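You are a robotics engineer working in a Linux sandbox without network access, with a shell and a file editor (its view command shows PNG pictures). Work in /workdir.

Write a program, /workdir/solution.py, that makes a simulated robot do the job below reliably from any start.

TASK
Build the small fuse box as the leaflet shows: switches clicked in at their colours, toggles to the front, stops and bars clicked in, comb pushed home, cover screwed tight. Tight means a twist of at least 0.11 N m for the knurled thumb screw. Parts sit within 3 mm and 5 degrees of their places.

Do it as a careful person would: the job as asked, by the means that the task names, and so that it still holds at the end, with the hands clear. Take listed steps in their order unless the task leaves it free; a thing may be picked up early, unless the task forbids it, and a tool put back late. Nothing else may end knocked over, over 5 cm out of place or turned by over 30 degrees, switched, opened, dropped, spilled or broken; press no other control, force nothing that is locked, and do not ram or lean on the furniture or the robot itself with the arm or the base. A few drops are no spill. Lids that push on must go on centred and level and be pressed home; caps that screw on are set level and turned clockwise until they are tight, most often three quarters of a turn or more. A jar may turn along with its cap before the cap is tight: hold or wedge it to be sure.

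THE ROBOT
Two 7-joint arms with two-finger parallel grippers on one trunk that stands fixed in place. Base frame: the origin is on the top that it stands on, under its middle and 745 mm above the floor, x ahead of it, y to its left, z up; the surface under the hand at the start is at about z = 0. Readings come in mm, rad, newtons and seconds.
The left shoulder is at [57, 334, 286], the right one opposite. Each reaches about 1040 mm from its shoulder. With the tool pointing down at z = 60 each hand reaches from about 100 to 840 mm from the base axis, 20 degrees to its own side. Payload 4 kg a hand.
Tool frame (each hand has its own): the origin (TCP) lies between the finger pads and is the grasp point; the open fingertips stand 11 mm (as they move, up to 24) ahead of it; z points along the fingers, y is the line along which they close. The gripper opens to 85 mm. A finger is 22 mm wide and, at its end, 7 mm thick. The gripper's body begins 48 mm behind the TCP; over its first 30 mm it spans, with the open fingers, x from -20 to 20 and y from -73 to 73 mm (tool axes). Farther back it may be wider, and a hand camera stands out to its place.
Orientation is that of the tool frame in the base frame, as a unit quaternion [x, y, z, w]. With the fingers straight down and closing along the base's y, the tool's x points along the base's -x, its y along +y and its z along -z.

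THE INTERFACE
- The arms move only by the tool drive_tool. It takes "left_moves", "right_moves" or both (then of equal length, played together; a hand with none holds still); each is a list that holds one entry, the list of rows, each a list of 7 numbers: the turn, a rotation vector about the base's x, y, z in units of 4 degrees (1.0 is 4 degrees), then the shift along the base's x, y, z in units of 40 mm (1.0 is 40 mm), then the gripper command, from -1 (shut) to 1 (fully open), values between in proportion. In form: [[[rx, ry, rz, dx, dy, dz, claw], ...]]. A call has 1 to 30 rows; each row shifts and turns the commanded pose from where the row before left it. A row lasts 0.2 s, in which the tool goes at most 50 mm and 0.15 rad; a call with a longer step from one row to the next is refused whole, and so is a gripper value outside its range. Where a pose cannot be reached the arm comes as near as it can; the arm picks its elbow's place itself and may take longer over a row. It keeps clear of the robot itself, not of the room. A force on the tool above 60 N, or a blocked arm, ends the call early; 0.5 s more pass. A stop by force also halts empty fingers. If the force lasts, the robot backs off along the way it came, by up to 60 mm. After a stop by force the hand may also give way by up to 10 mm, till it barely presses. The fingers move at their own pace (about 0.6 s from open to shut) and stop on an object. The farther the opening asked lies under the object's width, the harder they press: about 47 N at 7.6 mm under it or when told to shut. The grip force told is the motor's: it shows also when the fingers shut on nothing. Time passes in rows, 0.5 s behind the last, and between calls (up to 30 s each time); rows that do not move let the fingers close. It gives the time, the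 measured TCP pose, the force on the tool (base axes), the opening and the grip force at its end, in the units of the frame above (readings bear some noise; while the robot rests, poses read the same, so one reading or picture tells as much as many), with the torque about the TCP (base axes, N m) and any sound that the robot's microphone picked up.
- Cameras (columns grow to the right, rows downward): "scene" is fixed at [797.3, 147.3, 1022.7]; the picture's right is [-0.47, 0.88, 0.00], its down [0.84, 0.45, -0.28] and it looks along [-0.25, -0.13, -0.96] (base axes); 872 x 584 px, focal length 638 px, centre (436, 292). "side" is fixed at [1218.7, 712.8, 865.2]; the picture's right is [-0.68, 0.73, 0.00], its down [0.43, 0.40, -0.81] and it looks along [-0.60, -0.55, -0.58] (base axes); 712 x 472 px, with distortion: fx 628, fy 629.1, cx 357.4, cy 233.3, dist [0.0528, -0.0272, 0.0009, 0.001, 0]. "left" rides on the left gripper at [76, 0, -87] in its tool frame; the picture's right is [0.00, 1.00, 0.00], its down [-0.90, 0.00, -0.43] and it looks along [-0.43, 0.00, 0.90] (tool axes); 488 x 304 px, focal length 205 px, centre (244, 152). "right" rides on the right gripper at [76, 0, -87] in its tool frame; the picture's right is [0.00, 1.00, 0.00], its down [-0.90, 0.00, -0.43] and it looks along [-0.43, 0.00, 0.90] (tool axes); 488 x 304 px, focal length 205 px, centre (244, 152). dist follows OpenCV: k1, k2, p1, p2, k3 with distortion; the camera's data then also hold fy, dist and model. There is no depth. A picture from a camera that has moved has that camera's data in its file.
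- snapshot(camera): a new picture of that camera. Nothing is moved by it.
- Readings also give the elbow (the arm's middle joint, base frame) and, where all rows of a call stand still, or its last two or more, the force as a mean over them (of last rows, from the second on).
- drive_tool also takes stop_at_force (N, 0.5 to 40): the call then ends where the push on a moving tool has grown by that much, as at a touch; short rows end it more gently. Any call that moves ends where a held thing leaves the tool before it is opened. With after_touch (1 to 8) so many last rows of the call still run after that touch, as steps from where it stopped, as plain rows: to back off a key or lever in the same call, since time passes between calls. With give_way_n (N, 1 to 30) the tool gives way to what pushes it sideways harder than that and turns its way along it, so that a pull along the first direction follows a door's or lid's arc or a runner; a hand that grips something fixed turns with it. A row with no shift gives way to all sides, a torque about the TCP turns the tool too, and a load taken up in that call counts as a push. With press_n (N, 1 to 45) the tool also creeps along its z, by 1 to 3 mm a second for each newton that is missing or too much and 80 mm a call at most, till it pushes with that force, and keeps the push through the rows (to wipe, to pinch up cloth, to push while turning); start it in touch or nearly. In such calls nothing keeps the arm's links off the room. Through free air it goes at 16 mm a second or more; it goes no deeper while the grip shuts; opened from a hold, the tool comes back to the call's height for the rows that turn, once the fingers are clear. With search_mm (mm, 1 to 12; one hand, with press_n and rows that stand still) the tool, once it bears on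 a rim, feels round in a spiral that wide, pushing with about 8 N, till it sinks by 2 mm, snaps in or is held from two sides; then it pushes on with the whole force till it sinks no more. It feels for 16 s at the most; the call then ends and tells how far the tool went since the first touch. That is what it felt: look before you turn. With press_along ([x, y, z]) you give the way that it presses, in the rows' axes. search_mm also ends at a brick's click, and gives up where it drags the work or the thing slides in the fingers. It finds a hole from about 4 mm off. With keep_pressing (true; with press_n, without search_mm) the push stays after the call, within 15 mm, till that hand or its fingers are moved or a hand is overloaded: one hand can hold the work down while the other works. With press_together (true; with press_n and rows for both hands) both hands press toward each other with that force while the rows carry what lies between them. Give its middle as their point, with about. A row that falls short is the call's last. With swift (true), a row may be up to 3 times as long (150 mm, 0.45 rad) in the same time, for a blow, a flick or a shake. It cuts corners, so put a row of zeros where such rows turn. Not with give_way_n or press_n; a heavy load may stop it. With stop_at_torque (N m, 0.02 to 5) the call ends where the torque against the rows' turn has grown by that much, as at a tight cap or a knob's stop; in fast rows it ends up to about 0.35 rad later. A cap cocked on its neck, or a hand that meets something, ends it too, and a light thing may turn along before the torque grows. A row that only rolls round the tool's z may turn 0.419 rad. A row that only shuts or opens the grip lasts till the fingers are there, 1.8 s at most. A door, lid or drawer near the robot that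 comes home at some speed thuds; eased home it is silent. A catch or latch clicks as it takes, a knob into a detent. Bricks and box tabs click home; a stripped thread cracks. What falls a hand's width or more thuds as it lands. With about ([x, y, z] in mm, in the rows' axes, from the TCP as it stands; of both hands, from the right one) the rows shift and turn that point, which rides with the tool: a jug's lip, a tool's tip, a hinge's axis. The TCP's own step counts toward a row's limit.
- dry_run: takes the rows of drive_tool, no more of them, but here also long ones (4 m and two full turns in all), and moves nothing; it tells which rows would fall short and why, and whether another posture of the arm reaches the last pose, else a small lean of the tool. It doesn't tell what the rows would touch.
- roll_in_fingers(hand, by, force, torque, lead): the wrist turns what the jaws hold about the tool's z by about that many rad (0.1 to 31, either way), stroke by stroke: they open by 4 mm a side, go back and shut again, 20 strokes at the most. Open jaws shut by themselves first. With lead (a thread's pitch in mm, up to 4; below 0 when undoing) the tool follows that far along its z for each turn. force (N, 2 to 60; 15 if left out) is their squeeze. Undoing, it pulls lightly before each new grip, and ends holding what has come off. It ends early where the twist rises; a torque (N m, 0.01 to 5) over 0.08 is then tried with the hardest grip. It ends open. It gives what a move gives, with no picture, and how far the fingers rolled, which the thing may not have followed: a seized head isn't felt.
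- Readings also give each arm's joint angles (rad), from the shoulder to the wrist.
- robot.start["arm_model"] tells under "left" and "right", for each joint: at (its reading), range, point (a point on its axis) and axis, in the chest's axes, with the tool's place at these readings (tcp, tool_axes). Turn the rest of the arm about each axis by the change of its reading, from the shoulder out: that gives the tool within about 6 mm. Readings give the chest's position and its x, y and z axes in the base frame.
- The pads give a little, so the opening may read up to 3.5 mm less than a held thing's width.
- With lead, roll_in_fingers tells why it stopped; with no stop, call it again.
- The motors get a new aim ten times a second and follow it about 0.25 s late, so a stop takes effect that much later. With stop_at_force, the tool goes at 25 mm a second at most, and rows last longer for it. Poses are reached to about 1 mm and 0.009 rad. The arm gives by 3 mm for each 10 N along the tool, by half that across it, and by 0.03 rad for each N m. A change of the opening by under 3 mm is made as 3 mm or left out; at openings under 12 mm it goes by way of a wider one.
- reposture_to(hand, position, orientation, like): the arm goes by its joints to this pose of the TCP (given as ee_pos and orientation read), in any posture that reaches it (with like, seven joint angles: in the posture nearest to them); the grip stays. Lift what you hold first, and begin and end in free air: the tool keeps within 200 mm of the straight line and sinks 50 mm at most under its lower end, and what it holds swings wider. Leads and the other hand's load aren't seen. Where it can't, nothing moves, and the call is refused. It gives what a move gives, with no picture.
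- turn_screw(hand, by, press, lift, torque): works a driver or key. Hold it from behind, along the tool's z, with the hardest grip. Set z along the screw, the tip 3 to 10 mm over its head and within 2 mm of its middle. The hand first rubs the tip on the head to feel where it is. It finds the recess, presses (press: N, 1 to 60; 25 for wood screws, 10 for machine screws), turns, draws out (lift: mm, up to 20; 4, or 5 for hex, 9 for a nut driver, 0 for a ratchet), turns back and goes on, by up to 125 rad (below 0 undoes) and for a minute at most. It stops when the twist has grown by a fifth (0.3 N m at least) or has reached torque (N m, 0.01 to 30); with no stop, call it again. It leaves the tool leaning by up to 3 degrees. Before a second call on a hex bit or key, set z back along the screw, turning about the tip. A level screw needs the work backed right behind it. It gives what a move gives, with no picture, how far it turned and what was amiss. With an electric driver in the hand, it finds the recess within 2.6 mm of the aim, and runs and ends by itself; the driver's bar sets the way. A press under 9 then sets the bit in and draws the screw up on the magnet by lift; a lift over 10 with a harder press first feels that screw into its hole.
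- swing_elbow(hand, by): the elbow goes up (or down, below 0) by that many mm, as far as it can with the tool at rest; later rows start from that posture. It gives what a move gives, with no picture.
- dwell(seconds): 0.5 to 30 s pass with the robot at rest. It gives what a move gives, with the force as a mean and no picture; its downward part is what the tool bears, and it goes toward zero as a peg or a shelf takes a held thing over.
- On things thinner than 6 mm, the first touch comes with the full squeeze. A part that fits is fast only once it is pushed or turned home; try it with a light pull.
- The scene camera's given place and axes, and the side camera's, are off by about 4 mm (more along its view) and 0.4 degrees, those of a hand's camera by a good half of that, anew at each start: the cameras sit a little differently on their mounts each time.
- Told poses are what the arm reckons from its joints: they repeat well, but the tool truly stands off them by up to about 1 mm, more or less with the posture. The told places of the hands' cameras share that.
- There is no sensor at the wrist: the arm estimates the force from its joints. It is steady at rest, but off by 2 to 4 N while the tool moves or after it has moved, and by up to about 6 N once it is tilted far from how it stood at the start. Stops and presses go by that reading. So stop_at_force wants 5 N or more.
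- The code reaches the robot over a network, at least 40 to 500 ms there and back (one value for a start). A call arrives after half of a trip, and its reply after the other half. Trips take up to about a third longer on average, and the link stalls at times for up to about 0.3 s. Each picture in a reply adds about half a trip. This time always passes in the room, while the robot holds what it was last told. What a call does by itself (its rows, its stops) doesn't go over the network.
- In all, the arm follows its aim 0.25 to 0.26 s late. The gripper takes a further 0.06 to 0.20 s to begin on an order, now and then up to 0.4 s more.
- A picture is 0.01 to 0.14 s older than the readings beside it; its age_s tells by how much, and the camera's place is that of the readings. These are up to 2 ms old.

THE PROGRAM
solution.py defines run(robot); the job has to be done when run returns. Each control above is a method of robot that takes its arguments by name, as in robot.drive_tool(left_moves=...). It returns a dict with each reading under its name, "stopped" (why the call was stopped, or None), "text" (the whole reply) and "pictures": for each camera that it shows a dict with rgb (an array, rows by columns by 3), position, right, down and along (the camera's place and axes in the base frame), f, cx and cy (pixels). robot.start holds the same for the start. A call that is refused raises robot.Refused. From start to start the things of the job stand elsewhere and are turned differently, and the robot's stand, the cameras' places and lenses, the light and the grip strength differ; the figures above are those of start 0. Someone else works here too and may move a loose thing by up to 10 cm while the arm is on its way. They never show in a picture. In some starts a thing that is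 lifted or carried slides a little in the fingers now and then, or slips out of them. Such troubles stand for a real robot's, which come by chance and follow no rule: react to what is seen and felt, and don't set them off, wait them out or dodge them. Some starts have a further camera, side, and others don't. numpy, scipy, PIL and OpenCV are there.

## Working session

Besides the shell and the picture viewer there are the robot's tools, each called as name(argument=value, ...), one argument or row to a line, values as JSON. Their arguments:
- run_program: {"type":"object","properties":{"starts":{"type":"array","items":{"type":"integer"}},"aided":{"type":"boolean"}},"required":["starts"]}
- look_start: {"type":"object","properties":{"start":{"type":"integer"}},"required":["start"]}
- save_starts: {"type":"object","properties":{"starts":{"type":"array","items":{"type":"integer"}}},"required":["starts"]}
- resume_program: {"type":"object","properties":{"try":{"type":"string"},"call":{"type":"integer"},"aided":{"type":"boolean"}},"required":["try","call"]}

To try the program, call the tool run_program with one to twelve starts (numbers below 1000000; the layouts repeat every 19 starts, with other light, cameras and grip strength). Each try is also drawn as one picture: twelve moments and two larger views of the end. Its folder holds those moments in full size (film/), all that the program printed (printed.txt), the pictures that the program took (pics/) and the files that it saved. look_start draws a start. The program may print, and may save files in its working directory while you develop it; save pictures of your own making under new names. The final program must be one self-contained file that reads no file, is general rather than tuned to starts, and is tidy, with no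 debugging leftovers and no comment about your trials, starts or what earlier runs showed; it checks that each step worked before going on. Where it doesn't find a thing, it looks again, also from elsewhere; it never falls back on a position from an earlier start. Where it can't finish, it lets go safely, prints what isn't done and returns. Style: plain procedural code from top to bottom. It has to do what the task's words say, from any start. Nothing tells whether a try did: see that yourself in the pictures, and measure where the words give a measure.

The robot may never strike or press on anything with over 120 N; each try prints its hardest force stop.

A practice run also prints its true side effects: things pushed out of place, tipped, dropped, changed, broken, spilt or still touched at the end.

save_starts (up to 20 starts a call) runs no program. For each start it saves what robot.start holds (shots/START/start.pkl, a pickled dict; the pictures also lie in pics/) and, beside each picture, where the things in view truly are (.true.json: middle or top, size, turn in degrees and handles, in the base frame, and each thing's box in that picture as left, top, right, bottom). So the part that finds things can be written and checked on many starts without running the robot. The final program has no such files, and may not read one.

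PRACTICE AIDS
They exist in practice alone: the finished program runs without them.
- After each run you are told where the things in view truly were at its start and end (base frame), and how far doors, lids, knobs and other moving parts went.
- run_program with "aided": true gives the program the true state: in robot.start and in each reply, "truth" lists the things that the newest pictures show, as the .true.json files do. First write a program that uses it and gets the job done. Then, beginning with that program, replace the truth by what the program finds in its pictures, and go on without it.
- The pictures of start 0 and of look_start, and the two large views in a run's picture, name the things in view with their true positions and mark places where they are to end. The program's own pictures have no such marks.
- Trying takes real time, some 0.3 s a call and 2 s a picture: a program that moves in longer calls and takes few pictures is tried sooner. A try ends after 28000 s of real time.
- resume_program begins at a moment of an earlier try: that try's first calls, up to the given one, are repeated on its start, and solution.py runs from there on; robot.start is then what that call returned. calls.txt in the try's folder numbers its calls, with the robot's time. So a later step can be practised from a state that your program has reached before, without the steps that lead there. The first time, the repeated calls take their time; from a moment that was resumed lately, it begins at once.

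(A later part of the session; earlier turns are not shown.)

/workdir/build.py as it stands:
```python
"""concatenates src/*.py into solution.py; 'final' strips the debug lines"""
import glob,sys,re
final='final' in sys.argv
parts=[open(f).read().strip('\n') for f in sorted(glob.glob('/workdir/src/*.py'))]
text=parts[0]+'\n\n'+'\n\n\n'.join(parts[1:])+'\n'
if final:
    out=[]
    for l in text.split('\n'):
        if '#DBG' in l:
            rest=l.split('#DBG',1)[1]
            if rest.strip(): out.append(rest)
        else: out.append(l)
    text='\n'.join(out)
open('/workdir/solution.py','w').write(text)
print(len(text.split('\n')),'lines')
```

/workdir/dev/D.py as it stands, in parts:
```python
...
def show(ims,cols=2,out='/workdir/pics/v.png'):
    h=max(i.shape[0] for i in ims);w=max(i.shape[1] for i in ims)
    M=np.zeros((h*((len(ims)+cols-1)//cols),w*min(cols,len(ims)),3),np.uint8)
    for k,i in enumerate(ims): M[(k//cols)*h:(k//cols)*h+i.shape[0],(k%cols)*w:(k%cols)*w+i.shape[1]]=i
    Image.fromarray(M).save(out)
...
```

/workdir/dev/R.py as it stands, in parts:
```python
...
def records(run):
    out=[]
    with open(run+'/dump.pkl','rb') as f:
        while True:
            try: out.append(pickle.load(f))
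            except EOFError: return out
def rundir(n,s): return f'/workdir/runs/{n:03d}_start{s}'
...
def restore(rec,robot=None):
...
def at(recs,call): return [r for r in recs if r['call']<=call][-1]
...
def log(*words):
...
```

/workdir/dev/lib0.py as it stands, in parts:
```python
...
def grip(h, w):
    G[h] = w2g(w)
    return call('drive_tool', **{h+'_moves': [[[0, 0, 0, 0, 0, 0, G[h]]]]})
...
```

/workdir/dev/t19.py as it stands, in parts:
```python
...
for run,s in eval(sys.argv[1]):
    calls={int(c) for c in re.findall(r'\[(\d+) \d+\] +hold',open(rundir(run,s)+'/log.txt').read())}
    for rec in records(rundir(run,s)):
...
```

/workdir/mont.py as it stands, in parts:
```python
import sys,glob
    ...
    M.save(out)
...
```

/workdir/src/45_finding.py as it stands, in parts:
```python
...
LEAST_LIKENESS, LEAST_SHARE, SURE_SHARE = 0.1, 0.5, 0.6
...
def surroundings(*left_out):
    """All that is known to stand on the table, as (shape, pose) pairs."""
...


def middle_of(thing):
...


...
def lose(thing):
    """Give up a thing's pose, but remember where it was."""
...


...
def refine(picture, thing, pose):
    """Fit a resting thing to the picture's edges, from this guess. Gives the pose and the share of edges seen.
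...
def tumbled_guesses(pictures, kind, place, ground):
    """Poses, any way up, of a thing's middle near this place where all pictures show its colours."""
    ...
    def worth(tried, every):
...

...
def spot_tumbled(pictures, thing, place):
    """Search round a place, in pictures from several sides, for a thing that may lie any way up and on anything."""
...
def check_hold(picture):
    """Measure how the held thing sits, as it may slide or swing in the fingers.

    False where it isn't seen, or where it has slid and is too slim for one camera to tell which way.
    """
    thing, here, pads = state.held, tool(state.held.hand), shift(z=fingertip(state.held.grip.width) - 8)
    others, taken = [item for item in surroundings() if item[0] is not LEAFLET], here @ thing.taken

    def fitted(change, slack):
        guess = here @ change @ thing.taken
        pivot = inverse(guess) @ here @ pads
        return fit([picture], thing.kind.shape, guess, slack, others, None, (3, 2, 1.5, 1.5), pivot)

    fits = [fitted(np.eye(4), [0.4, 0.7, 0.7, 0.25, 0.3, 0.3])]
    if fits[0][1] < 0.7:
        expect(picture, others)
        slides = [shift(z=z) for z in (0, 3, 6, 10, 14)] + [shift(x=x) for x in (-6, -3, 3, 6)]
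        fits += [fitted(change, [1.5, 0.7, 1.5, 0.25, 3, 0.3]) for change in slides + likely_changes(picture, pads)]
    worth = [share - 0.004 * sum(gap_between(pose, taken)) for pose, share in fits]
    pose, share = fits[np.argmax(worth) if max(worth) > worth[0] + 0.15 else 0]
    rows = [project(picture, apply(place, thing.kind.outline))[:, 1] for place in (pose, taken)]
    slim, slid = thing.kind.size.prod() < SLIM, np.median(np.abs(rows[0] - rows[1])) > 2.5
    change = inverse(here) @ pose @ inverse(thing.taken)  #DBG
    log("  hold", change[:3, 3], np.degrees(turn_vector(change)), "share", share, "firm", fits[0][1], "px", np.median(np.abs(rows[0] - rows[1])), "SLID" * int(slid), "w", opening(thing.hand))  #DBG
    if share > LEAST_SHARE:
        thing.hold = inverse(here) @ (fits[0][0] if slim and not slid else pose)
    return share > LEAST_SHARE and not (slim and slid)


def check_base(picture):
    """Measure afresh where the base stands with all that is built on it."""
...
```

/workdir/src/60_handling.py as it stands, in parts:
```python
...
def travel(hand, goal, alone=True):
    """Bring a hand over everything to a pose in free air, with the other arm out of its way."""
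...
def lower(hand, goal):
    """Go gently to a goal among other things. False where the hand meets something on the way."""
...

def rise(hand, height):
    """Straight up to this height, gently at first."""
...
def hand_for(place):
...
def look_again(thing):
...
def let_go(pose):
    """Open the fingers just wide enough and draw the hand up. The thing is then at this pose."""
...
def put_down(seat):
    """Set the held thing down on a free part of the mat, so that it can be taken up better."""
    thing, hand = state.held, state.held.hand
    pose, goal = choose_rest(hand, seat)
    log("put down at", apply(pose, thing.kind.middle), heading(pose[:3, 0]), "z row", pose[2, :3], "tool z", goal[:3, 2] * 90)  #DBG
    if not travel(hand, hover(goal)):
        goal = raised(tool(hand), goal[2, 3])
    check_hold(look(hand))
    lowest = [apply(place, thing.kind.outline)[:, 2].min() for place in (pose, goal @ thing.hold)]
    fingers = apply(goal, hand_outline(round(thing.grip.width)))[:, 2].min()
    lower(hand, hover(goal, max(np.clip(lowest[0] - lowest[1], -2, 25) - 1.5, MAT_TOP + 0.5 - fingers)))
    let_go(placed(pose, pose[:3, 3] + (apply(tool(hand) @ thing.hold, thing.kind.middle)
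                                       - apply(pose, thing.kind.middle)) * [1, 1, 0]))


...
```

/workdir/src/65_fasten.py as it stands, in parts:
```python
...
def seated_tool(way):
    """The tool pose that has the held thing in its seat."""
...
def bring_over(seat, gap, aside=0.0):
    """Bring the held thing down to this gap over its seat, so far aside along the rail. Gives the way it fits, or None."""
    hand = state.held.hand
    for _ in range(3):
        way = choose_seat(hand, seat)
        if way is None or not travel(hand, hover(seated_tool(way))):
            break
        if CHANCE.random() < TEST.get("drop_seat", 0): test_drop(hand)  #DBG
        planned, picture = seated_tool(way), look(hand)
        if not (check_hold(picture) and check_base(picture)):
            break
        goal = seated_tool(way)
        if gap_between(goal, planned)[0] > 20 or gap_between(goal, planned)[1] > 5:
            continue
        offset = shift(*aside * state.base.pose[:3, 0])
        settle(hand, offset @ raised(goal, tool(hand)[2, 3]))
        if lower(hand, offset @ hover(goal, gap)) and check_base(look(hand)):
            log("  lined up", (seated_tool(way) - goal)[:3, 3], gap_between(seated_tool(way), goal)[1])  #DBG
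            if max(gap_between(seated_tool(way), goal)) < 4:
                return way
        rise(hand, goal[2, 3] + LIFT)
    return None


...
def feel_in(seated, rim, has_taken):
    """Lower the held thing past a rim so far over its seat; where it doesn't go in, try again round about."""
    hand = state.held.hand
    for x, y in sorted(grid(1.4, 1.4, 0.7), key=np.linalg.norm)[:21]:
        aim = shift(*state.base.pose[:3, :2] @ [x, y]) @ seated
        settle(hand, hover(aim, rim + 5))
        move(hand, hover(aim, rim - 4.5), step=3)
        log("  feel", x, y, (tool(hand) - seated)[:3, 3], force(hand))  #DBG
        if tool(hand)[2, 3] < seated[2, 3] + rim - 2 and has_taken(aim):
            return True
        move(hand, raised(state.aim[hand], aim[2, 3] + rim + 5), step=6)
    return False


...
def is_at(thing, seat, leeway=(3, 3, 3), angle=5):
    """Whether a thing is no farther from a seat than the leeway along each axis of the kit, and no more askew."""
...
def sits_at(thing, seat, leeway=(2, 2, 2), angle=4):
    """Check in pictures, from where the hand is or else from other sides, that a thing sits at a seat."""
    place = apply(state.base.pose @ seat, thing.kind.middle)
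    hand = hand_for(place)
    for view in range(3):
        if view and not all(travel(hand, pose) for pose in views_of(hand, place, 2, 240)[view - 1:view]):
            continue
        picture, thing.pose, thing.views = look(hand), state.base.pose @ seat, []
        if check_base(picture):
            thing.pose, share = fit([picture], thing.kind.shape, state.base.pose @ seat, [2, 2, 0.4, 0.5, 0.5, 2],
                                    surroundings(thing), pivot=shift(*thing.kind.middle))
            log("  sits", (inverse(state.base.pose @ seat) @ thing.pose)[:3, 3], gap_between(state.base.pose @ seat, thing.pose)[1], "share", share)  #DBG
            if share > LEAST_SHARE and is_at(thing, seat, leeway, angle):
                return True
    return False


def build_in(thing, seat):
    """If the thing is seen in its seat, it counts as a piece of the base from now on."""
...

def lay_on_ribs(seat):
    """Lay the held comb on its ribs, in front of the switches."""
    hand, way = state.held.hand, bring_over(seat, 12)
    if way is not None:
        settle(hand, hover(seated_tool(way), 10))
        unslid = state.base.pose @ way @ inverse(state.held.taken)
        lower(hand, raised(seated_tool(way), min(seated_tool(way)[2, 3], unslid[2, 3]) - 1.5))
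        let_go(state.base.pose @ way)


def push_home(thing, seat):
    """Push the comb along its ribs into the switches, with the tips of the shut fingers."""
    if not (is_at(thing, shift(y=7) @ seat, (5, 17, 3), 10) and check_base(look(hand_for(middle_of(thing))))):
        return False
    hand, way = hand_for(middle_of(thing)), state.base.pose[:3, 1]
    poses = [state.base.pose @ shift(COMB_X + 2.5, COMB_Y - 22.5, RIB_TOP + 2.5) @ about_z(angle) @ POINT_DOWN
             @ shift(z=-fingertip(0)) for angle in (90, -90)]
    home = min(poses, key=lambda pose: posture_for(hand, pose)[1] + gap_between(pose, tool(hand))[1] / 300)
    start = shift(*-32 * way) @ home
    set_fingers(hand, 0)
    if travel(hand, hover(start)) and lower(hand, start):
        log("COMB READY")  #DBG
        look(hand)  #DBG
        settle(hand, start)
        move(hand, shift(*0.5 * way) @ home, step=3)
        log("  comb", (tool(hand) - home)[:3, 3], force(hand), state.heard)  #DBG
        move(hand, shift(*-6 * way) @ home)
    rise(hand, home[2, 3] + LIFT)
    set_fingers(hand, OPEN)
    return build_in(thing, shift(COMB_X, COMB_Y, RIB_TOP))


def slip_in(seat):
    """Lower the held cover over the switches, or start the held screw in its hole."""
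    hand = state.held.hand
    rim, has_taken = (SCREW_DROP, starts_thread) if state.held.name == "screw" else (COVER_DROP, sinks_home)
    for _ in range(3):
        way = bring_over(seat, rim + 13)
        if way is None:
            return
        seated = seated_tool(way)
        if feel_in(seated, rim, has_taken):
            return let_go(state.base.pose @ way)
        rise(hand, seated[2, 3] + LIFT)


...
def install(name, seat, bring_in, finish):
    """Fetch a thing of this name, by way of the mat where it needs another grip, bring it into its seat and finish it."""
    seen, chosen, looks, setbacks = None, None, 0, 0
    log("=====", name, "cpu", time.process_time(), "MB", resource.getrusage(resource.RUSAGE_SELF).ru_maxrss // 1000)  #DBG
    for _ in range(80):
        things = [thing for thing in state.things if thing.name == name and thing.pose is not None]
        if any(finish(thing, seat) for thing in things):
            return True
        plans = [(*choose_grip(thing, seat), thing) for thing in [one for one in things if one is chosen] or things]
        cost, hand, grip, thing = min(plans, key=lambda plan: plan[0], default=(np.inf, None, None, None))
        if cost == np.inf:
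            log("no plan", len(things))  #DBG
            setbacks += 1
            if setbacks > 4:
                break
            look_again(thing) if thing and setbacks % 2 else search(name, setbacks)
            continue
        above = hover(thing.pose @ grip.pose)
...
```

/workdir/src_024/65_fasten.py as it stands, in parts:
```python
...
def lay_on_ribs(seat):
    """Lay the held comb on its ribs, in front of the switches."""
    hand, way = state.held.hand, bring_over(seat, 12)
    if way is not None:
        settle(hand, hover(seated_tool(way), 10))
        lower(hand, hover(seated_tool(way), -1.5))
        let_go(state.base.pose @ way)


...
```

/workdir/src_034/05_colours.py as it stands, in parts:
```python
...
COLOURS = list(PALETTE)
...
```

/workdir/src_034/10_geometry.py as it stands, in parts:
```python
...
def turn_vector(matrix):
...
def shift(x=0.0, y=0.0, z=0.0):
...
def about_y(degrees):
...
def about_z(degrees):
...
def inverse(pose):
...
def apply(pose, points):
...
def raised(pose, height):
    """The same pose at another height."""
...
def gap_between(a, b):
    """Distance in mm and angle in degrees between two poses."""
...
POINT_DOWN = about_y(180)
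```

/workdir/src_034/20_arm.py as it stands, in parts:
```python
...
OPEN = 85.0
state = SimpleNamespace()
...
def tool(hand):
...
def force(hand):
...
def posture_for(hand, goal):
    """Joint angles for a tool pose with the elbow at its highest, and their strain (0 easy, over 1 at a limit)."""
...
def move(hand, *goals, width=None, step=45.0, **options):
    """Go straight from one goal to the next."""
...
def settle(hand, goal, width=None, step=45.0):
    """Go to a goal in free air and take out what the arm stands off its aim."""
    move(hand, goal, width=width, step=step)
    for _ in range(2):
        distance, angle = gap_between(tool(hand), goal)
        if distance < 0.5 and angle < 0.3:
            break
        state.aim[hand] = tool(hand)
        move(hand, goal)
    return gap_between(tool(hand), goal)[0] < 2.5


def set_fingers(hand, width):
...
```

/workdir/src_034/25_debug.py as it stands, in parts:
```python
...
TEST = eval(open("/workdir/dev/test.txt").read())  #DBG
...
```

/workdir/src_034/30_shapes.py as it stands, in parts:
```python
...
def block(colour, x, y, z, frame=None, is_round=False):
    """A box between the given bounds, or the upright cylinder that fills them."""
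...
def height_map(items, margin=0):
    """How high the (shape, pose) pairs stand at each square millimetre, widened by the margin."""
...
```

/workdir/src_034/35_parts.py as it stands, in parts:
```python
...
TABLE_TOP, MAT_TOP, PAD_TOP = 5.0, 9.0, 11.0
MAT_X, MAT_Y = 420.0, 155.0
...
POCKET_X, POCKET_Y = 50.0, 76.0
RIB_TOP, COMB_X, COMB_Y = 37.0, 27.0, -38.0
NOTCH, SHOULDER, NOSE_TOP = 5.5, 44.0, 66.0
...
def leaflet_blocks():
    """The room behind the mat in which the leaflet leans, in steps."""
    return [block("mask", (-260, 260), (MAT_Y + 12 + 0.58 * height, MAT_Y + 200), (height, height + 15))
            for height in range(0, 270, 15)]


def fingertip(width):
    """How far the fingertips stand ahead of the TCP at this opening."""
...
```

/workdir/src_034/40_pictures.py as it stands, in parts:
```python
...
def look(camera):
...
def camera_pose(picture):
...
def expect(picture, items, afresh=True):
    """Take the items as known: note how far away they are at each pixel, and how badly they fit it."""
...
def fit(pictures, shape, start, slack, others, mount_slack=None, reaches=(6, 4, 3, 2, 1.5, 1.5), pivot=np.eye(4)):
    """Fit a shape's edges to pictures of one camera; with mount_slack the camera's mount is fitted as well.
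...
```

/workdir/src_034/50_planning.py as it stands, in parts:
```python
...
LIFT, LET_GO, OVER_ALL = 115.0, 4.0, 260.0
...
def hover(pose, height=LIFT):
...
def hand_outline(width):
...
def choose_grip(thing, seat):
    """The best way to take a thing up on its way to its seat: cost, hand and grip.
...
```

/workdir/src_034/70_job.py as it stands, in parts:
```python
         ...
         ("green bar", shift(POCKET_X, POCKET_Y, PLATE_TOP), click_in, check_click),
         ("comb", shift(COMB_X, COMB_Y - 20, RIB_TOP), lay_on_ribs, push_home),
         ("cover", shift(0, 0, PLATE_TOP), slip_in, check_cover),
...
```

```bash
cd /workdir && python - <<'E'
def sub(f,a,b,n=1):
    s=open(f).read(); assert s.count(a)>=1,(f,a); open(f,'w').write(s.replace(a,b) if n==0 else s.replace(a,b,n))
f='src/45_finding.py'
sub(f,'''    fits = [fitted(np.eye(4), [0.4, 0.7, 0.7, 0.25, 0.3, 0.3])]
    if fits[0][1] < 0.7:
''','''    firm, share = fitted(np.eye(4), [0.4, 0.7, 0.7, 0.25, 0.3, 0.3])
    fits = [(firm, share + 0.17)]
    if share < 0.7:
''')
sub(f,'''    worth = [share - 0.004 * sum(gap_between(pose, taken)) for pose, share in fits]
    pose, share = fits[np.argmax(worth) if max(worth) > worth[0] + 0.15 else 0]
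''','''    pose, share = max(fits, key=lambda pair: pair[1] - 0.004 * sum(gap_between(pair[0], taken)))
''')
sub(f,"np.median(np.abs(rows[0] - rows[1])) > 2.5","np.median(np.abs(rows[0] - rows[1])) > 3")
sub(f,'"firm", fits[0][1],','"firm", fits[0][1] - 0.17,')
sub(f,"(fits[0][0] if slim and not slid else pose)","(firm if slim and not slid else pose)")

f='src/60_handling.py'
sub(f,'''    check_hold(look(hand))
    lowest = [apply(place, thing.kind.outline)[:, 2].min() for place in (pose, goal @ thing.hold)]
    fingers = apply(goal, hand_outline(round(thing.grip.width)))[:, 2].min()
    lower(hand, hover(goal, max(np.clip(lowest[0] - lowest[1], -2, 25) - 1.5, MAT_TOP + 0.5 - fingers)))
''','''    fingers = apply(goal, hand_outline(round(thing.grip.width)))[:, 2].min()
    lower(hand, hover(goal, max(-1.5, MAT_TOP + 0.5 - fingers)))
''')

f='src/65_fasten.py'
sub(f,"key=np.linalg.norm)[:21]","key=np.linalg.norm)[:13]")
sub(f,'''    for _ in range(3):
        way = bring_over(seat, rim + 13)''','''    for _ in range(2):
        way = bring_over(seat, rim + 13)''')
sub(f,"if share > LEAST_SHARE and is_at(thing, seat, leeway, angle):","if share > (LEAST_SHARE if thing.fast else SURE_SHARE) and is_at(thing, seat, leeway, angle):")
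sub(f,'''        unslid = state.base.pose @ way @ inverse(state.held.taken)
        lower(hand, raised(seated_tool(way), min(seated_tool(way)[2, 3], unslid[2, 3]) - 1.5))
''','''        lower(hand, hover(seated_tool(way), -1.5))
''')
s=open(f).read()
a=s.index('def push_home');b=s.index('def slip_in')
s=s[:a]+'''def is_on_ribs(comb):
    return is_at(comb, shift(COMB_X, COMB_Y - 13, RIB_TOP), (3.5, 17, 1.5), 6)


def check_comb(hand, comb):
    """Measure where the comb lies in front of the switches. False unless it lies flat on its ribs."""
    picture = look(hand)
    if not check_base(picture):
        return False
    guesses = [state.base.pose @ shift(COMB_X - tilt, COMB_Y - short, RIB_TOP + abs(tilt)) @ about_y(tilt)
               for short in range(0, 28, 4) for tilt in (0, -3.5, 3.5)]
    others, pivot = surroundings(comb), shift(*comb.kind.middle)
    comb.pose, share = max((fit([picture], comb.kind.shape, guess, [3, 3, 0.7, 0.7, 1, 2], others, pivot=pivot)
                            for guess in guesses), key=lambda pair: pair[1])
    log("  comb lies", (inverse(state.base.pose) @ comb.pose)[:3, 3] - [COMB_X, COMB_Y, RIB_TOP], np.degrees(turn_vector(inverse(state.base.pose) @ comb.pose)), "share", share)  #DBG
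    comb.views = [picture]
    if share < SURE_SHARE:
        look_again(comb)
    return comb.pose is not None and is_on_ribs(comb)


def push_home(comb, seat):
    """Push the comb along its ribs into the switches, with the tips of the shut fingers."""
    hand, seat = hand_for(middle_of(comb)), shift(y=COMB_PUSH) @ seat
    if not (is_on_ribs(comb) and check_comb(hand, comb)):
        return False
    poses = [state.base.pose @ seat @ shift(2.5, -22.5, 2.5) @ about_z(angle) @ POINT_DOWN @ shift(z=-fingertip(0))
             for angle in (90, -90)]
    home = min(poses, key=lambda pose: posture_for(hand, pose)[1] + gap_between(pose, tool(hand))[1] / 300)
    way = state.base.pose[:3, 1]
    start = shift(*-32 * way) @ home
    set_fingers(hand, 0)
    if travel(hand, hover(start)) and lower(hand, start):
        settle(hand, start)
        move(hand, shift(*0.5 * way) @ home, step=3)
        log("  comb", (tool(hand) - home)[:3, 3], force(hand), state.heard)  #DBG
        move(hand, shift(*-6 * way) @ home)
    rise(hand, home[2, 3] + LIFT)
    set_fingers(hand, OPEN)
    return check_comb(hand, comb) and is_at(comb, seat, (2, 2, 2)) and build_in(comb, seat)


'''+s[b:]
open(f,'w').write(s)
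sub(f,'''        plans = [(*choose_grip(thing, seat), thing) for thing in [one for one in things if one is chosen] or things]
''','''        loose = [] if any(thing.fast for thing in things) else [one for one in things if one is chosen] or things
        plans = [(*choose_grip(thing, seat), thing) for thing in loose]
''')
sub('src/35_parts.py',"RIB_TOP, COMB_X, COMB_Y = 37.0, 27.0, -38.0","RIB_TOP, COMB_X, COMB_Y, COMB_PUSH = 37.0, 27.0, -38.0, 20.0")
sub('src/70_job.py',"COMB_Y - 20","COMB_Y - COMB_PUSH")
E
cd dev; cat > t31.py <<'E'
from R import *
import sys,L,re
for run,s in eval(sys.argv[1]):
    txt=open(rundir(run,s)+'/log.txt').read();txt=txt[txt.index('===== comb'):txt.index('===== cover')]
    recs=records(rundir(run,s))
    for c in [int(c) for c in re.findall(r'\[(\d+) \d+\] +base',txt)][-2:]:
        p=restore(at(recs,c));L.look=lambda h:p;L.look_again=lambda t:print('again')
        t=[t for t in state.things if t.name=='comb'][0];t0=time.process_time()
        lg=L.log;L.log=lambda *w:lg(s,c,*w) if 'comb' in w[0] else None
        print('   ',L.check_comb(p.camera,t),round(time.process_time()-t0,1));L.log=lg
E
python t31.py "[(34,s) for s in (38,41,42,44,47,51,54,56)]" | paste - -
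```

```text
38 524   comb lies [1.1,-20.,-0.] [-0.,-0.1,0.2] share 0.92	    True 2.9
38 537   comb lies [0.5,0.3,-0.] [-0.,-0.,0.4] share 1.00	    True 2.9
41 612   comb lies [-4.3,-20.9,3.5] [-0.,3.6,-0.3] share 0.91	    False 3.0
41 626   comb lies [-3.4,-11.1,3.3] [0.1,3.5,0.3] share 0.97	    False 2.7
42 618   comb lies [-2.,-20.5,3.5] [0.,3.2,-0.4] share 0.89	    False 2.6
42 633   comb lies [-0.5,0.3,0.1] [-0.1,0.,0.1] share 0.99	    True 2.6
44 611   comb lies [0.1,-20.2,0.] [-0.1,-0.,0.] share 0.97	    True 3.3
44 626   comb lies [0.7,-0.7,3.4] [-0.1,-3.2,-1.6] share 0.90	    False 3.5
47 569   comb lies [-0.8,-22.2,0.1] [0.,-0.3,-0.3] share 0.84	    True 2.6
47 584   comb lies [-0.8,0.8,0.1] [-0.1,0.,0.1] share 0.94	    True 2.9
51 699   comb lies [-0.9,-19.4,-0.] [-0.,-0.1,0.3] share 0.90	    True 3.0
51 714   comb lies [-0.5,0.4,0.] [-0.,0.,-0.1] share 0.98	    True 2.6
54 572   comb lies [0.5,-19.7,0.1] [-0.,0.1,0.2] share 0.92	    True 2.8
54 583   comb lies [0.5,-0.2,0.1] [-0.,-0.,-0.1] share 0.99	    True 2.6
56 559   comb lies [-0.3,-21.4,0.] [0.,0.,-0.3] share 0.88	    True 2.8
56 573   comb lies [-1.,-0.7,3.3] [0.2,3.3,1.5] share 0.85	    False 3.1
```

```bash
cd /workdir/dev; cat > t32.py <<'E'
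from R import *
import sys,L,re
L.log=lambda *a:None
ims=[]
for run,s in eval(sys.argv[1]):
    txt=open(rundir(run,s)+'/log.txt').read();txt=txt[txt.index('===== comb'):txt.index('===== cover')]
    recs=records(rundir(run,s))
    for c in [int(c) for c in re.findall(r'\[(\d+) \d+\] +base',txt)][-2:]:
        p=restore(at(recs,c));check_base(p)
        t=[t for t in state.things if t.name=='comb'][0];out=[]
        for tilt in (0,-3.5,3.5):
            pose,sh=max((fit([p],t.kind.shape,state.base.pose@shift(27-tilt,-38-y,37+abs(tilt))@about_y(tilt),[3,3,.4,.4,.4,2],surroundings(t),pivot=shift(*t.kind.middle)) for y in range(0,28,4)),key=lambda a:a[1])
            q=inverse(state.base.pose)@pose;out.append(f'{sh:.2f} {(q[:3,3]-[27,-38,37]).round(1)} {np.degrees(turn_vector(q))[1:].round(1)}')
        print(s,c,'cam',apply(inverse(state.base.pose),camera_pose(p)[:3,3]).round(),' | '.join(out))
E
python t32.py "[(34,s) for s in (38,41,42,44,47,51,54,56)]" | sed 's/  */ /g'; grep "===== comb" -A22 ../runs/034_start42/log.txt | grep -v "rests\|spot" | cut -c1-120 | tail -16
```

```text
38 524 cam [-47. -62. 272.] 0.92 [ 1.1 -20. -0. ] [-0. 0.2] | 0.79 [ 1. -20. 3.3] [-3.5 0.2] | 0.85 [ -0.1 -19.9 3.3] [3.4 0.1]
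38 537 cam [ 32. 9. 264.] 1.00 [ 0.5 0.3 -0. ] [-0. 0.4] | 0.96 [1.3 1.2 3.4] [-3.5 1.2] | 0.90 [-3.5 1.2 3.5] [ 3.5 -0.5]
41 612 cam [-52. -63. 278.] 0.87 [ -3.1 -21. -0. ] [ 0. -0.3] | 0.81 [ -2.9 -20.9 3.1] [-3.4 -0.2] | 0.91 [ -4.3 -20.9 3.5] [ 3.5 -0.3]
41 626 cam [ 30. 3. 268.] 0.90 [ -3.2 -11.9 0.1] [0.1 1.2] | 0.91 [ -3.1 -11.1 3.1] [-3.4 2. ] | 0.97 [ -3.4 -11.1 3.4] [3.5 0.3]
42 618 cam [-48. -64. 274.] 0.88 [ -0.8 -20.4 -0. ] [ 0. -0.6] | 0.78 [ -0.9 -20.4 3.2] [-3.4 -0.5] | 0.89 [ -2. -20.5 3.5] [ 3.4 -0.4]
42 633 cam [ 29. 9. 263.] 1.00 [-0.4 0.2 0. ] [0. 0.1] | 0.86 [3.4 1.2 3.5] [-3.5 1. ] | 0.92 [-3.5 1.1 3.5] [ 3.5 -0.8]
44 611 cam [-48. -62. 271.] 0.97 [ 0.1 -20.1 0. ] [0. 0.] | 0.86 [ -0.4 -20. 3.2] [-3.4 0.1] | 0.95 [ -1.2 -20.1 3.4] [ 3.4 -0. ]
44 626 cam [ 29. -141. 265.] 0.88 [0.1 0.9 0. ] [ 0. -0.1] | 0.90 [ 0.7 -0.7 3.4] [-3.5 -1.7] | 0.90 [-0.4 -0.7 3.4] [3.5 1.4]
47 569 cam [-48. -63. 271.] 0.84 [ -0.7 -22.2 0.1] [-0.1 -0.3] | 0.77 [ -1.6 -22.2 3.1] [-3.4 -0.2] | 0.80 [ -2.1 -22.2 3.4] [ 3.5 -0.3]
47 584 cam [ 30. -140. 267.] 0.93 [-0.8 0.8 0. ] [0. 0.1] | 0.87 [-0.2 -0.7 3.3] [-3.4 -1.4] | 0.87 [-1. -0.7 3.3] [3.5 1.6]
51 699 cam [101. -62. 272.] 0.90 [ -0.9 -19.4 -0. ] [-0. 0.3] | 0.87 [ 0.4 -19.4 3.4] [-3.4 0.3] | 0.75 [ 0.2 -19.4 3.2] [3.4 0.2]
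51 714 cam [ 28. 9. 264.] 0.98 [-0.5 0.4 0. ] [ 0. -0.1] | 0.84 [3.3 1.2 3.5] [-3.5 0.7] | 0.96 [-1.6 1.2 3.4] [ 3.5 -1. ]
54 572 cam [102. -63. 274.] 0.93 [ 0.5 -19.6 0. ] [0. 0.2] | 0.89 [ 1.6 -19.7 3.4] [-3.4 0.1] | 0.76 [ 1.3 -19.7 3.1] [3.4 0.1]
54 583 cam [ 30. 10. 266.] 0.99 [ 0.5 -0.2 0. ] [-0. -0.1] | 0.93 [1.7 0.7 3.4] [-3.5 0.8] | 0.90 [-3.5 0.7 3.5] [ 3.5 -1. ]
56 559 cam [-51. -64. 269.] 0.88 [ -0.3 -21.4 0. ] [-0. -0.2] | 0.77 [ -0.8 -21.4 3.2] [-3.4 -0.1] | 0.87 [ -1.7 -21.4 3.4] [ 3.4 -0.3]
56 573 cam [ 29. -142. 264.] 0.81 [-0.5 0.7 0.1] [0. 0.2] | 0.81 [-0.1 -0.7 3.3] [-3.4 -1.5] | 0.85 [-1. -0.7 3.3] [3.5 1.6]
[599 1006]   gripped 12.00 F [0.7,-0.2,0.7] err [0.1,-0.2,0.5]
[601 1009]   hold [-0.,-0.1,0.4] [0.,-0.,0.1] share 0.70 [70,68,55,51,49,48,48] w 12.00
[606 1019]   hold [0.1,1.1,2.6] [-0.,0.,-0.] share 0.88 [80,87,75,63,61,54,50] w 12.00
[606 1019]   base [0.2,0.1,-0.4] [0.1,0.1,-0.1] share 0.79
[611 1028]   base [0.3,0.3,-0.1] [-0.,-0.1,-0.2] share 0.66
[611 1028]   lined up [0.3,0.,0.] 0.22
[615 1031]   * drive_tool stopped in row 1 (right hand): the force on the tool changed by as much as was asked; the  [] 
[618 1036]   base [-0.3,-0.3,-0.] [0.,0.1,0.2] share 0.81
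[624 1051] COMB READY
[629 1056]   comb [-0.6,-0.2,-0.6] [-2.4,1.7,1.] []
[633 1062]   base [0.1,-0.1,0.5] [0.2,0.,-0.] share 0.77
[633 1062]   sits [-0.4,0.3,0.] 0.11 share 1.00
[633 1062] ===== cover cpu 66.68 MB 186
[633 1062] plan right cost 1.18 grip 59.50 True tool [442.,-400.6,195.2] -179.97 lean 0.13
[638 1072] plan right cost 0.70 grip 59.50 True tool [442.5,-400.1,195.4] 179.92 lean 0.09
[644 1080]   near [-0.3,0.4,-0.] 0.10 share 0.82 wide 75.50
```

```bash
cd /workdir && python - <<'E'
def sub(f,a,b,n=1):
    s=open(f).read(); assert s.count(a)>=1,(f,a); open(f,'w').write(s.replace(a,b) if n==0 else s.replace(a,b,n))
f='src/65_fasten.py'
s=open(f).read()
a=s.index('def lay_on_ribs');b=s.index('def push_home')
s=s[:a]+'''def lay_on_ribs(seat):
    """Lay the held comb on its ribs, in front of the switches."""
    hand, way = state.held.hand, bring_over(seat, 12)
    if way is None:
        return
    seated = seated_tool(way)
    if TEST.get("comb_off"): seated = shift(*TEST.pop("comb_off") * state.base.pose[:3, 0]) @ hover(seated, 9)  #DBG
    settle(hand, hover(seated, 10))
    lower(hand, hover(seated, -1.5))
    if check_hold(look(hand)):
        return let_go(state.base.pose @ way)
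    rise(hand, seated[2, 3] + LIFT)


def is_on_ribs(comb, aside=3):
    return is_at(comb, shift(COMB_X, COMB_Y - 13, RIB_TOP), (aside, 17, 1.5), 6)


def check_comb(hand, comb):
    """Measure where the comb lies in front of the switches. False unless it lies flat between its guides."""
    picture = look(hand)
    check_base(picture)
    lose(comb)
    fits = [refine(picture, comb, state.base.pose @ shift(COMB_X, COMB_Y - short, RIB_TOP)) for short in range(0, 28, 4)]
    comb.pose, share = max(fits, key=lambda pair: pair[1])
    log("  comb lies", (inverse(state.base.pose) @ comb.pose)[:3, 3] - [COMB_X, COMB_Y, RIB_TOP], np.degrees(turn_vector(inverse(state.base.pose) @ comb.pose)), "share", share)  #DBG
    if share < 0.7 or not is_on_ribs(comb, 1.8):
        look_again(comb)
    return comb.pose is not None and is_on_ribs(comb)


'''+s[b:]
open(f,'w').write(s)
E
cd dev; python t31.py "[(34,s) for s in (41,44,56)]" | tr '\n' ' '; echo "{'resume':34,'until':13}" > test.txt; cd ..; python build.py
```

```text
41 612   comb lies [-3.,-21.,-0.] [-0.,0.,-0.3] share 0.87 again     False 2.1 41 626   comb lies [-3.4,-11.9,0.] [0.,0.,1.2] share 0.92 again     False 1.7 44 611   comb lies [0.1,-20.1,0.] [-0.,0.,0.] share 0.97     True 2.2 44 626   comb lies [0.2,0.9,0.] [-0.,0.,-0.1] share 0.88     True 2.4 56 559   comb lies [-0.3,-21.4,0.] [0.,-0.,-0.3] share 0.88     True 2.0 56 573   comb lies [-0.5,0.7,0.] [0.,0.,0.2] share 0.81     True 2.3 2005 lines
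```

resume_program(
  try="034_start41",
  call=612,
)

```text
start 41: the program crashed; ended at 1196 s after 17 calls; force stops 0; side effects: none; picture: runs/035_start41/film.png
truly, at the start (base frame, mm): fuse box base middle [503.0, -21.0, 46.0], turned 133.0 degrees; busbar comb middle [325.0, -318.0, 16.0], turned 45.0 degrees; fuse box cover middle [252.0, -182.0, 43.0], turned 45.0 degrees; main switch middle [666.0, 147.0, 46.0], turned 45.0 degrees; earth trip middle [714.0, 195.0, 46.0], turned 45.0 degrees; orange breaker middle [541.0, 187.0, 46.0], turned 45.0 degrees; yellow breaker middle [576.0, 223.0, 46.0], turned 45.0 degrees; yellow breaker middle [624.0, 105.0, 46.0], turned 45.0 degrees; orange breaker middle [647.0, 293.0, 46.0], turned 45.0 degrees; purple breaker middle [612.0, 258.0, 46.0], turned 45.0 degrees; purple breaker middle [682.0, 329.0, 46.0], turned 45.0 degrees; rail end stop middle [750.0, 261.0, 26.0], turned 135.0 degrees; rail end stop middle [780.0, 231.0, 26.0], turned 135.0 degrees; neutral bar middle [714.0, 71.0, 20.0], turned 45.0 degrees; earth bar middle [814.0, 146.0, 16.0], turned 78.0 degrees; knurled thumb screw middle [407.0, -244.0, 23.0], turned 45.0 degrees
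truly, at the end (base frame, mm): fuse box base middle [509.0, -28.0, 46.0], turned 135.0 degrees; busbar comb middle [535.0, 30.0, 59.0], turned 135.0 degrees; fuse box cover middle [253.0, -182.0, 43.0], turned 45.0 degrees; main switch middle [557.0, -83.0, 72.0], turned 135.0 degrees; earth trip middle [531.0, -57.0, 72.0], turned 135.0 degrees; orange breaker middle [512.0, -38.0, 72.0], turned 135.0 degrees; yellow breaker middle [500.0, -26.0, 72.0], turned 135.0 degrees; yellow breaker middle [487.0, -13.0, 72.0], turned 135.0 degrees; orange breaker middle [474.0, 0.0, 72.0], turned 135.0 degrees; purple breaker middle [461.0, 13.0, 72.0], turned 135.0 degrees; purple breaker middle [449.0, 25.0, 72.0], turned 135.0 degrees; rail end stop middle [573.0, -99.0, 52.0], turned -45.0 degrees; rail end stop middle [439.0, 35.0, 52.0], turned 135.0 degrees; neutral bar middle [491.0, -117.0, 44.0], turned 134.0 degrees; earth bar middle [420.0, -47.0, 44.0], turned -45.0 degrees; knurled thumb screw middle [407.0, -244.0, 23.0], turned 45.0 degrees
record 4.600000000000044 /workdir/runs/034_start41 612 1155.5 1156.9
Traceback (most recent call last):
  File "solution.py", line 1995, in run
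    return resume(robot)  #DBG
  File "<string>", line 36, in resume
  File "solution.py", line 1912, in install
    plans = [(*choose_grip(thing, seat), thing) for thing in loose]
               ~~~~~~~~~~~^^^^^^^^^^^^^
  File "solution.py", line 1347, in choose_grip
    poses = seats_for(kind, untwisted(kind, thing.pose))
                            ~~~~~~~~~^^^^^^^^^^^^^^^^^^
  File "solution.py", line 1036, in untwisted
    axis = pose[:3, 2]
           ~~~~^^^^^^^
TypeError: 'NoneType' object is not subscriptable
```

```bash
cd /workdir; cut -c1-170 runs/035_start41/log.txt; cd dev; cat t24.py | head -20
```

```text
[612 1157] resumed /workdir/runs/034_start41 12
[612 1157] ===== comb cpu 1.52 MB 124
[613 1157]   base [-0.2,0.1,-0.1] [0.1,0.1,0.1] share 0.82
[613 1157]   comb lies [-3.2,-21.2,-0.] [0.,0.,-0.] share 0.95
[629 1196] inspect [535.2,29.5,54.9] ['comb'] 3
[629 1196]   tumbled comb [671.1,-103.7,15.8] z row [1.,-8.8,4.7] share 0.39 like 0.28 over -0.25
[629 1196]   tumbled comb [686.1,-88.1,44.6] z row [6.4,-5.2,-5.7] share 0.07 like 0.27 over -0.64
[629 1196]   tumbled comb [670.7,-90.9,36.9] z row [-4.8,-7.7,4.1] share 0.44 like 0.25 over 1.66
[629 1196]   tumbled comb [671.7,-99.6,35.4] z row [-3.9,7.6,-5.2] share 0.23 like 0.27 over -1.53
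[629 1196]   tumbled comb [684.9,-88.8,31.9] z row [3.2,4.7,-8.2] share 0.15 like 0.26 over 0.43
[629 1196]   tumbled comb [672.3,-91.4,46.8] z row [5.4,7.5,3.9] share 0.09 like 0.26 over 0.87
from R import *
import sys
run,s=int(sys.argv[1]),int(sys.argv[2]);recs=records(rundir(run,s));ims=[]
for c in map(int,sys.argv[4:]):
    p=restore(at(recs,c));u,v=project(p,apply(state.base.pose,eval(sys.argv[3]))[None])[0].astype(int)
    S=2.5;im=cv2.resize(p.raw,None,fx=S,fy=S,interpolation=cv2.INTER_CUBIC);u,v=int(u*S),int(v*S)
    ims.append(np.pad(im,((400,400),(400,400),(0,0)))[v+400-170:v+400+170,u+400-300:u+400+300])
show(ims,2)
```

```bash
cd /workdir/dev && cat > t33.py <<'E'
from R import *
import sys
run,s,name=int(sys.argv[1]),int(sys.argv[2]),sys.argv[3];recs=records(rundir(run,s));last=int(sys.argv[4])
rs=[r for r in recs if r['call']<=last][-3:];ps=[restore(r) for r in rs]
t=[t for t in state.things if t.name==name and t.pose is None][0];ims=[]
for p in ps:
    expect(p,surroundings());tones=np.unique(t.kind.shape.colours)
    m=(p.known-p.misfit[np.r_[tones,tones+len(COLOURS)]].min(axis=0)>10).reshape(p.size[::-1])
    ims+=[p.raw,np.uint8(p.raw*0.4+m[...,None]*150)]
show(ims[::2]+ims[1::2],3)
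g=height_map(surroundings(t));G=tumbled_guesses(ps,t.kind,t.last,g);print(np.unique(G[:,:3,3].round(),axis=0).tolist(),t.last)
if len(sys.argv)>5: t0=time.process_time();spot_tumbled(ps,t,t.last);print(time.process_time()-t0,None if t.pose is None else inverse(state.base.pose)@t.pose)
E
python t33.py 35 41 comb 629
```

```text
[[493.0, 48.0, 76.0], [493.0, 66.0, 40.0], [523.0, 36.0, 40.0], [529.0, 24.0, 82.0], [553.0, 12.0, 52.0], [559.0, -6.0, 88.0], [583.0, -12.0, 40.0], [661.0, -84.0, 78.0], [685.0, -90.0, 42.0], [691.0, -120.0, 12.0]] [535.18  29.54  54.95]
```

View /workdir/pics/v.png

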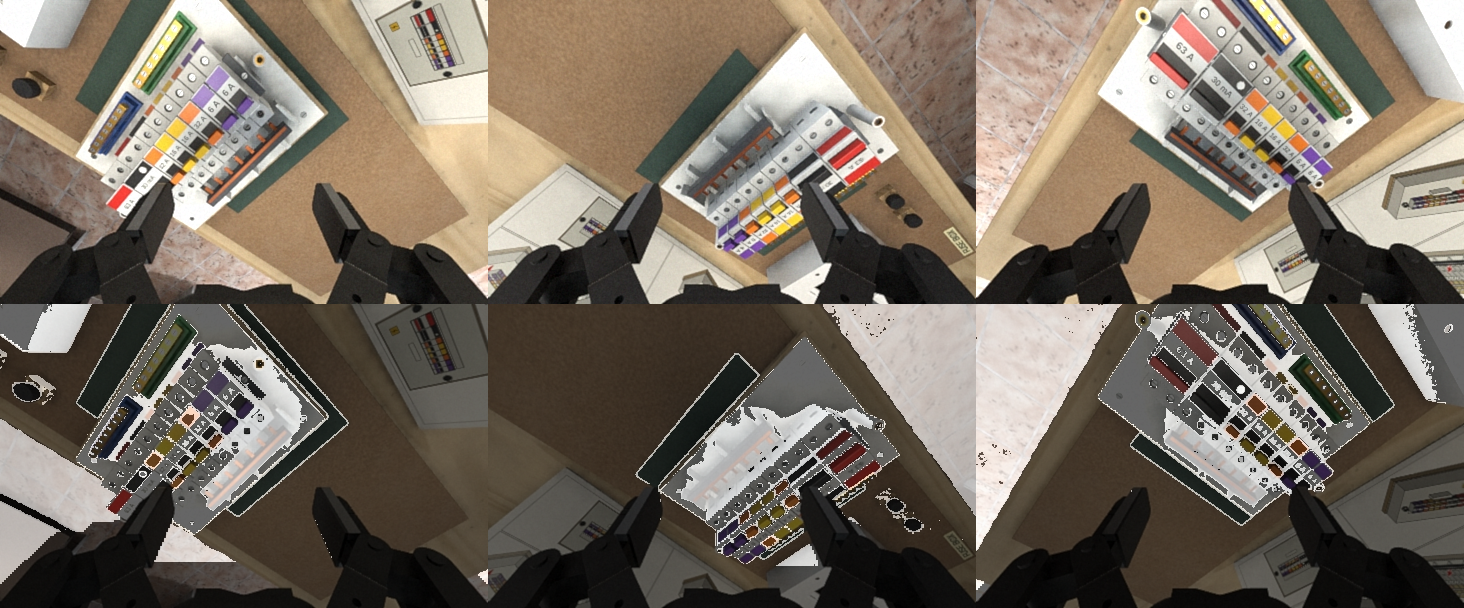

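```bash
cd /workdir && python mont.py 3 0.55 $(for s in 0 2 3 11 14 17; do ls shots/$s/pics/*scene.png | head -1; done) 2>&1 | tail -1; cp pics/v.png pics/w.png; python - <<'E'
def sub(f,a,b,n=1):
    s=open(f).read(); assert s.count(a)>=1,(f,a); open(f,'w').write(s.replace(a,b) if n==0 else s.replace(a,b,n))
sub('src/35_parts.py','''    """The room behind the mat in which the leaflet leans, in steps."""
    return [block("mask", (-260, 260), (MAT_Y + 12 + 0.58 * height, MAT_Y + 200), (height, height + 15))
            for height in range(0, 270, 15)]
''','''    """The room behind the mat in which the leaflet leans, in steps; and the floor that shows in front of the table."""
    return [block("mask", (-260, 260), (MAT_Y + 12 + 0.58 * height, MAT_Y + 200), (height, height + 15))
            for height in range(0, 270, 15)] + [block("mask", (-900, 900), (-900, -MAT_Y - 30), (-1, 0))]
''')
E
cd dev; python t33.py 35 41 comb 629 x
```

```text
[[457.0, 48.0, 40.0], [493.0, 66.0, 40.0], [505.0, 48.0, 76.0], [517.0, 18.0, 112.0], [523.0, 36.0, 40.0], [529.0, 84.0, 18.0], [535.0, 18.0, 76.0], [559.0, 12.0, 40.0], [565.0, 48.0, 18.0], [571.0, -12.0, 70.0]] [535.18  29.54  54.95]
  tumbled comb [531.3,24.2,67.1] z row [-0.6,9.9,-1.] share 0.47 like 0.17 over 3.41
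  tumbled comb [531.6,27.3,58.7] z row [0.7,-9.3,3.6] share 0.57 like 0.20 over 4.73
  tumbled comb [520.9,33.,47.9] z row [2.3,-8.9,3.8] share 0.31 like 0.28 over -35.60
  tumbled comb [532.6,23.3,62.8] z row [-0.6,3.1,-9.5] share 0.36 like 0.28 over 1.31
  tumbled comb [516.1,25.1,49.7] z row [-1.8,-9.8,0.4] share 0.19 like 0.33 over -33.08
  tumbled comb [515.1,26.6,53.9] z row [1.9,-6.5,-7.4] share 0.36 like 0.26 over -43.19
1.594078075 [[ -1.    -0.06   0.02  24.57]
 [  0.    -0.37  -0.93 -48.63]
 [  0.07  -0.93   0.37  45.11]
 [  0.     0.     0.     1.  ]]
```

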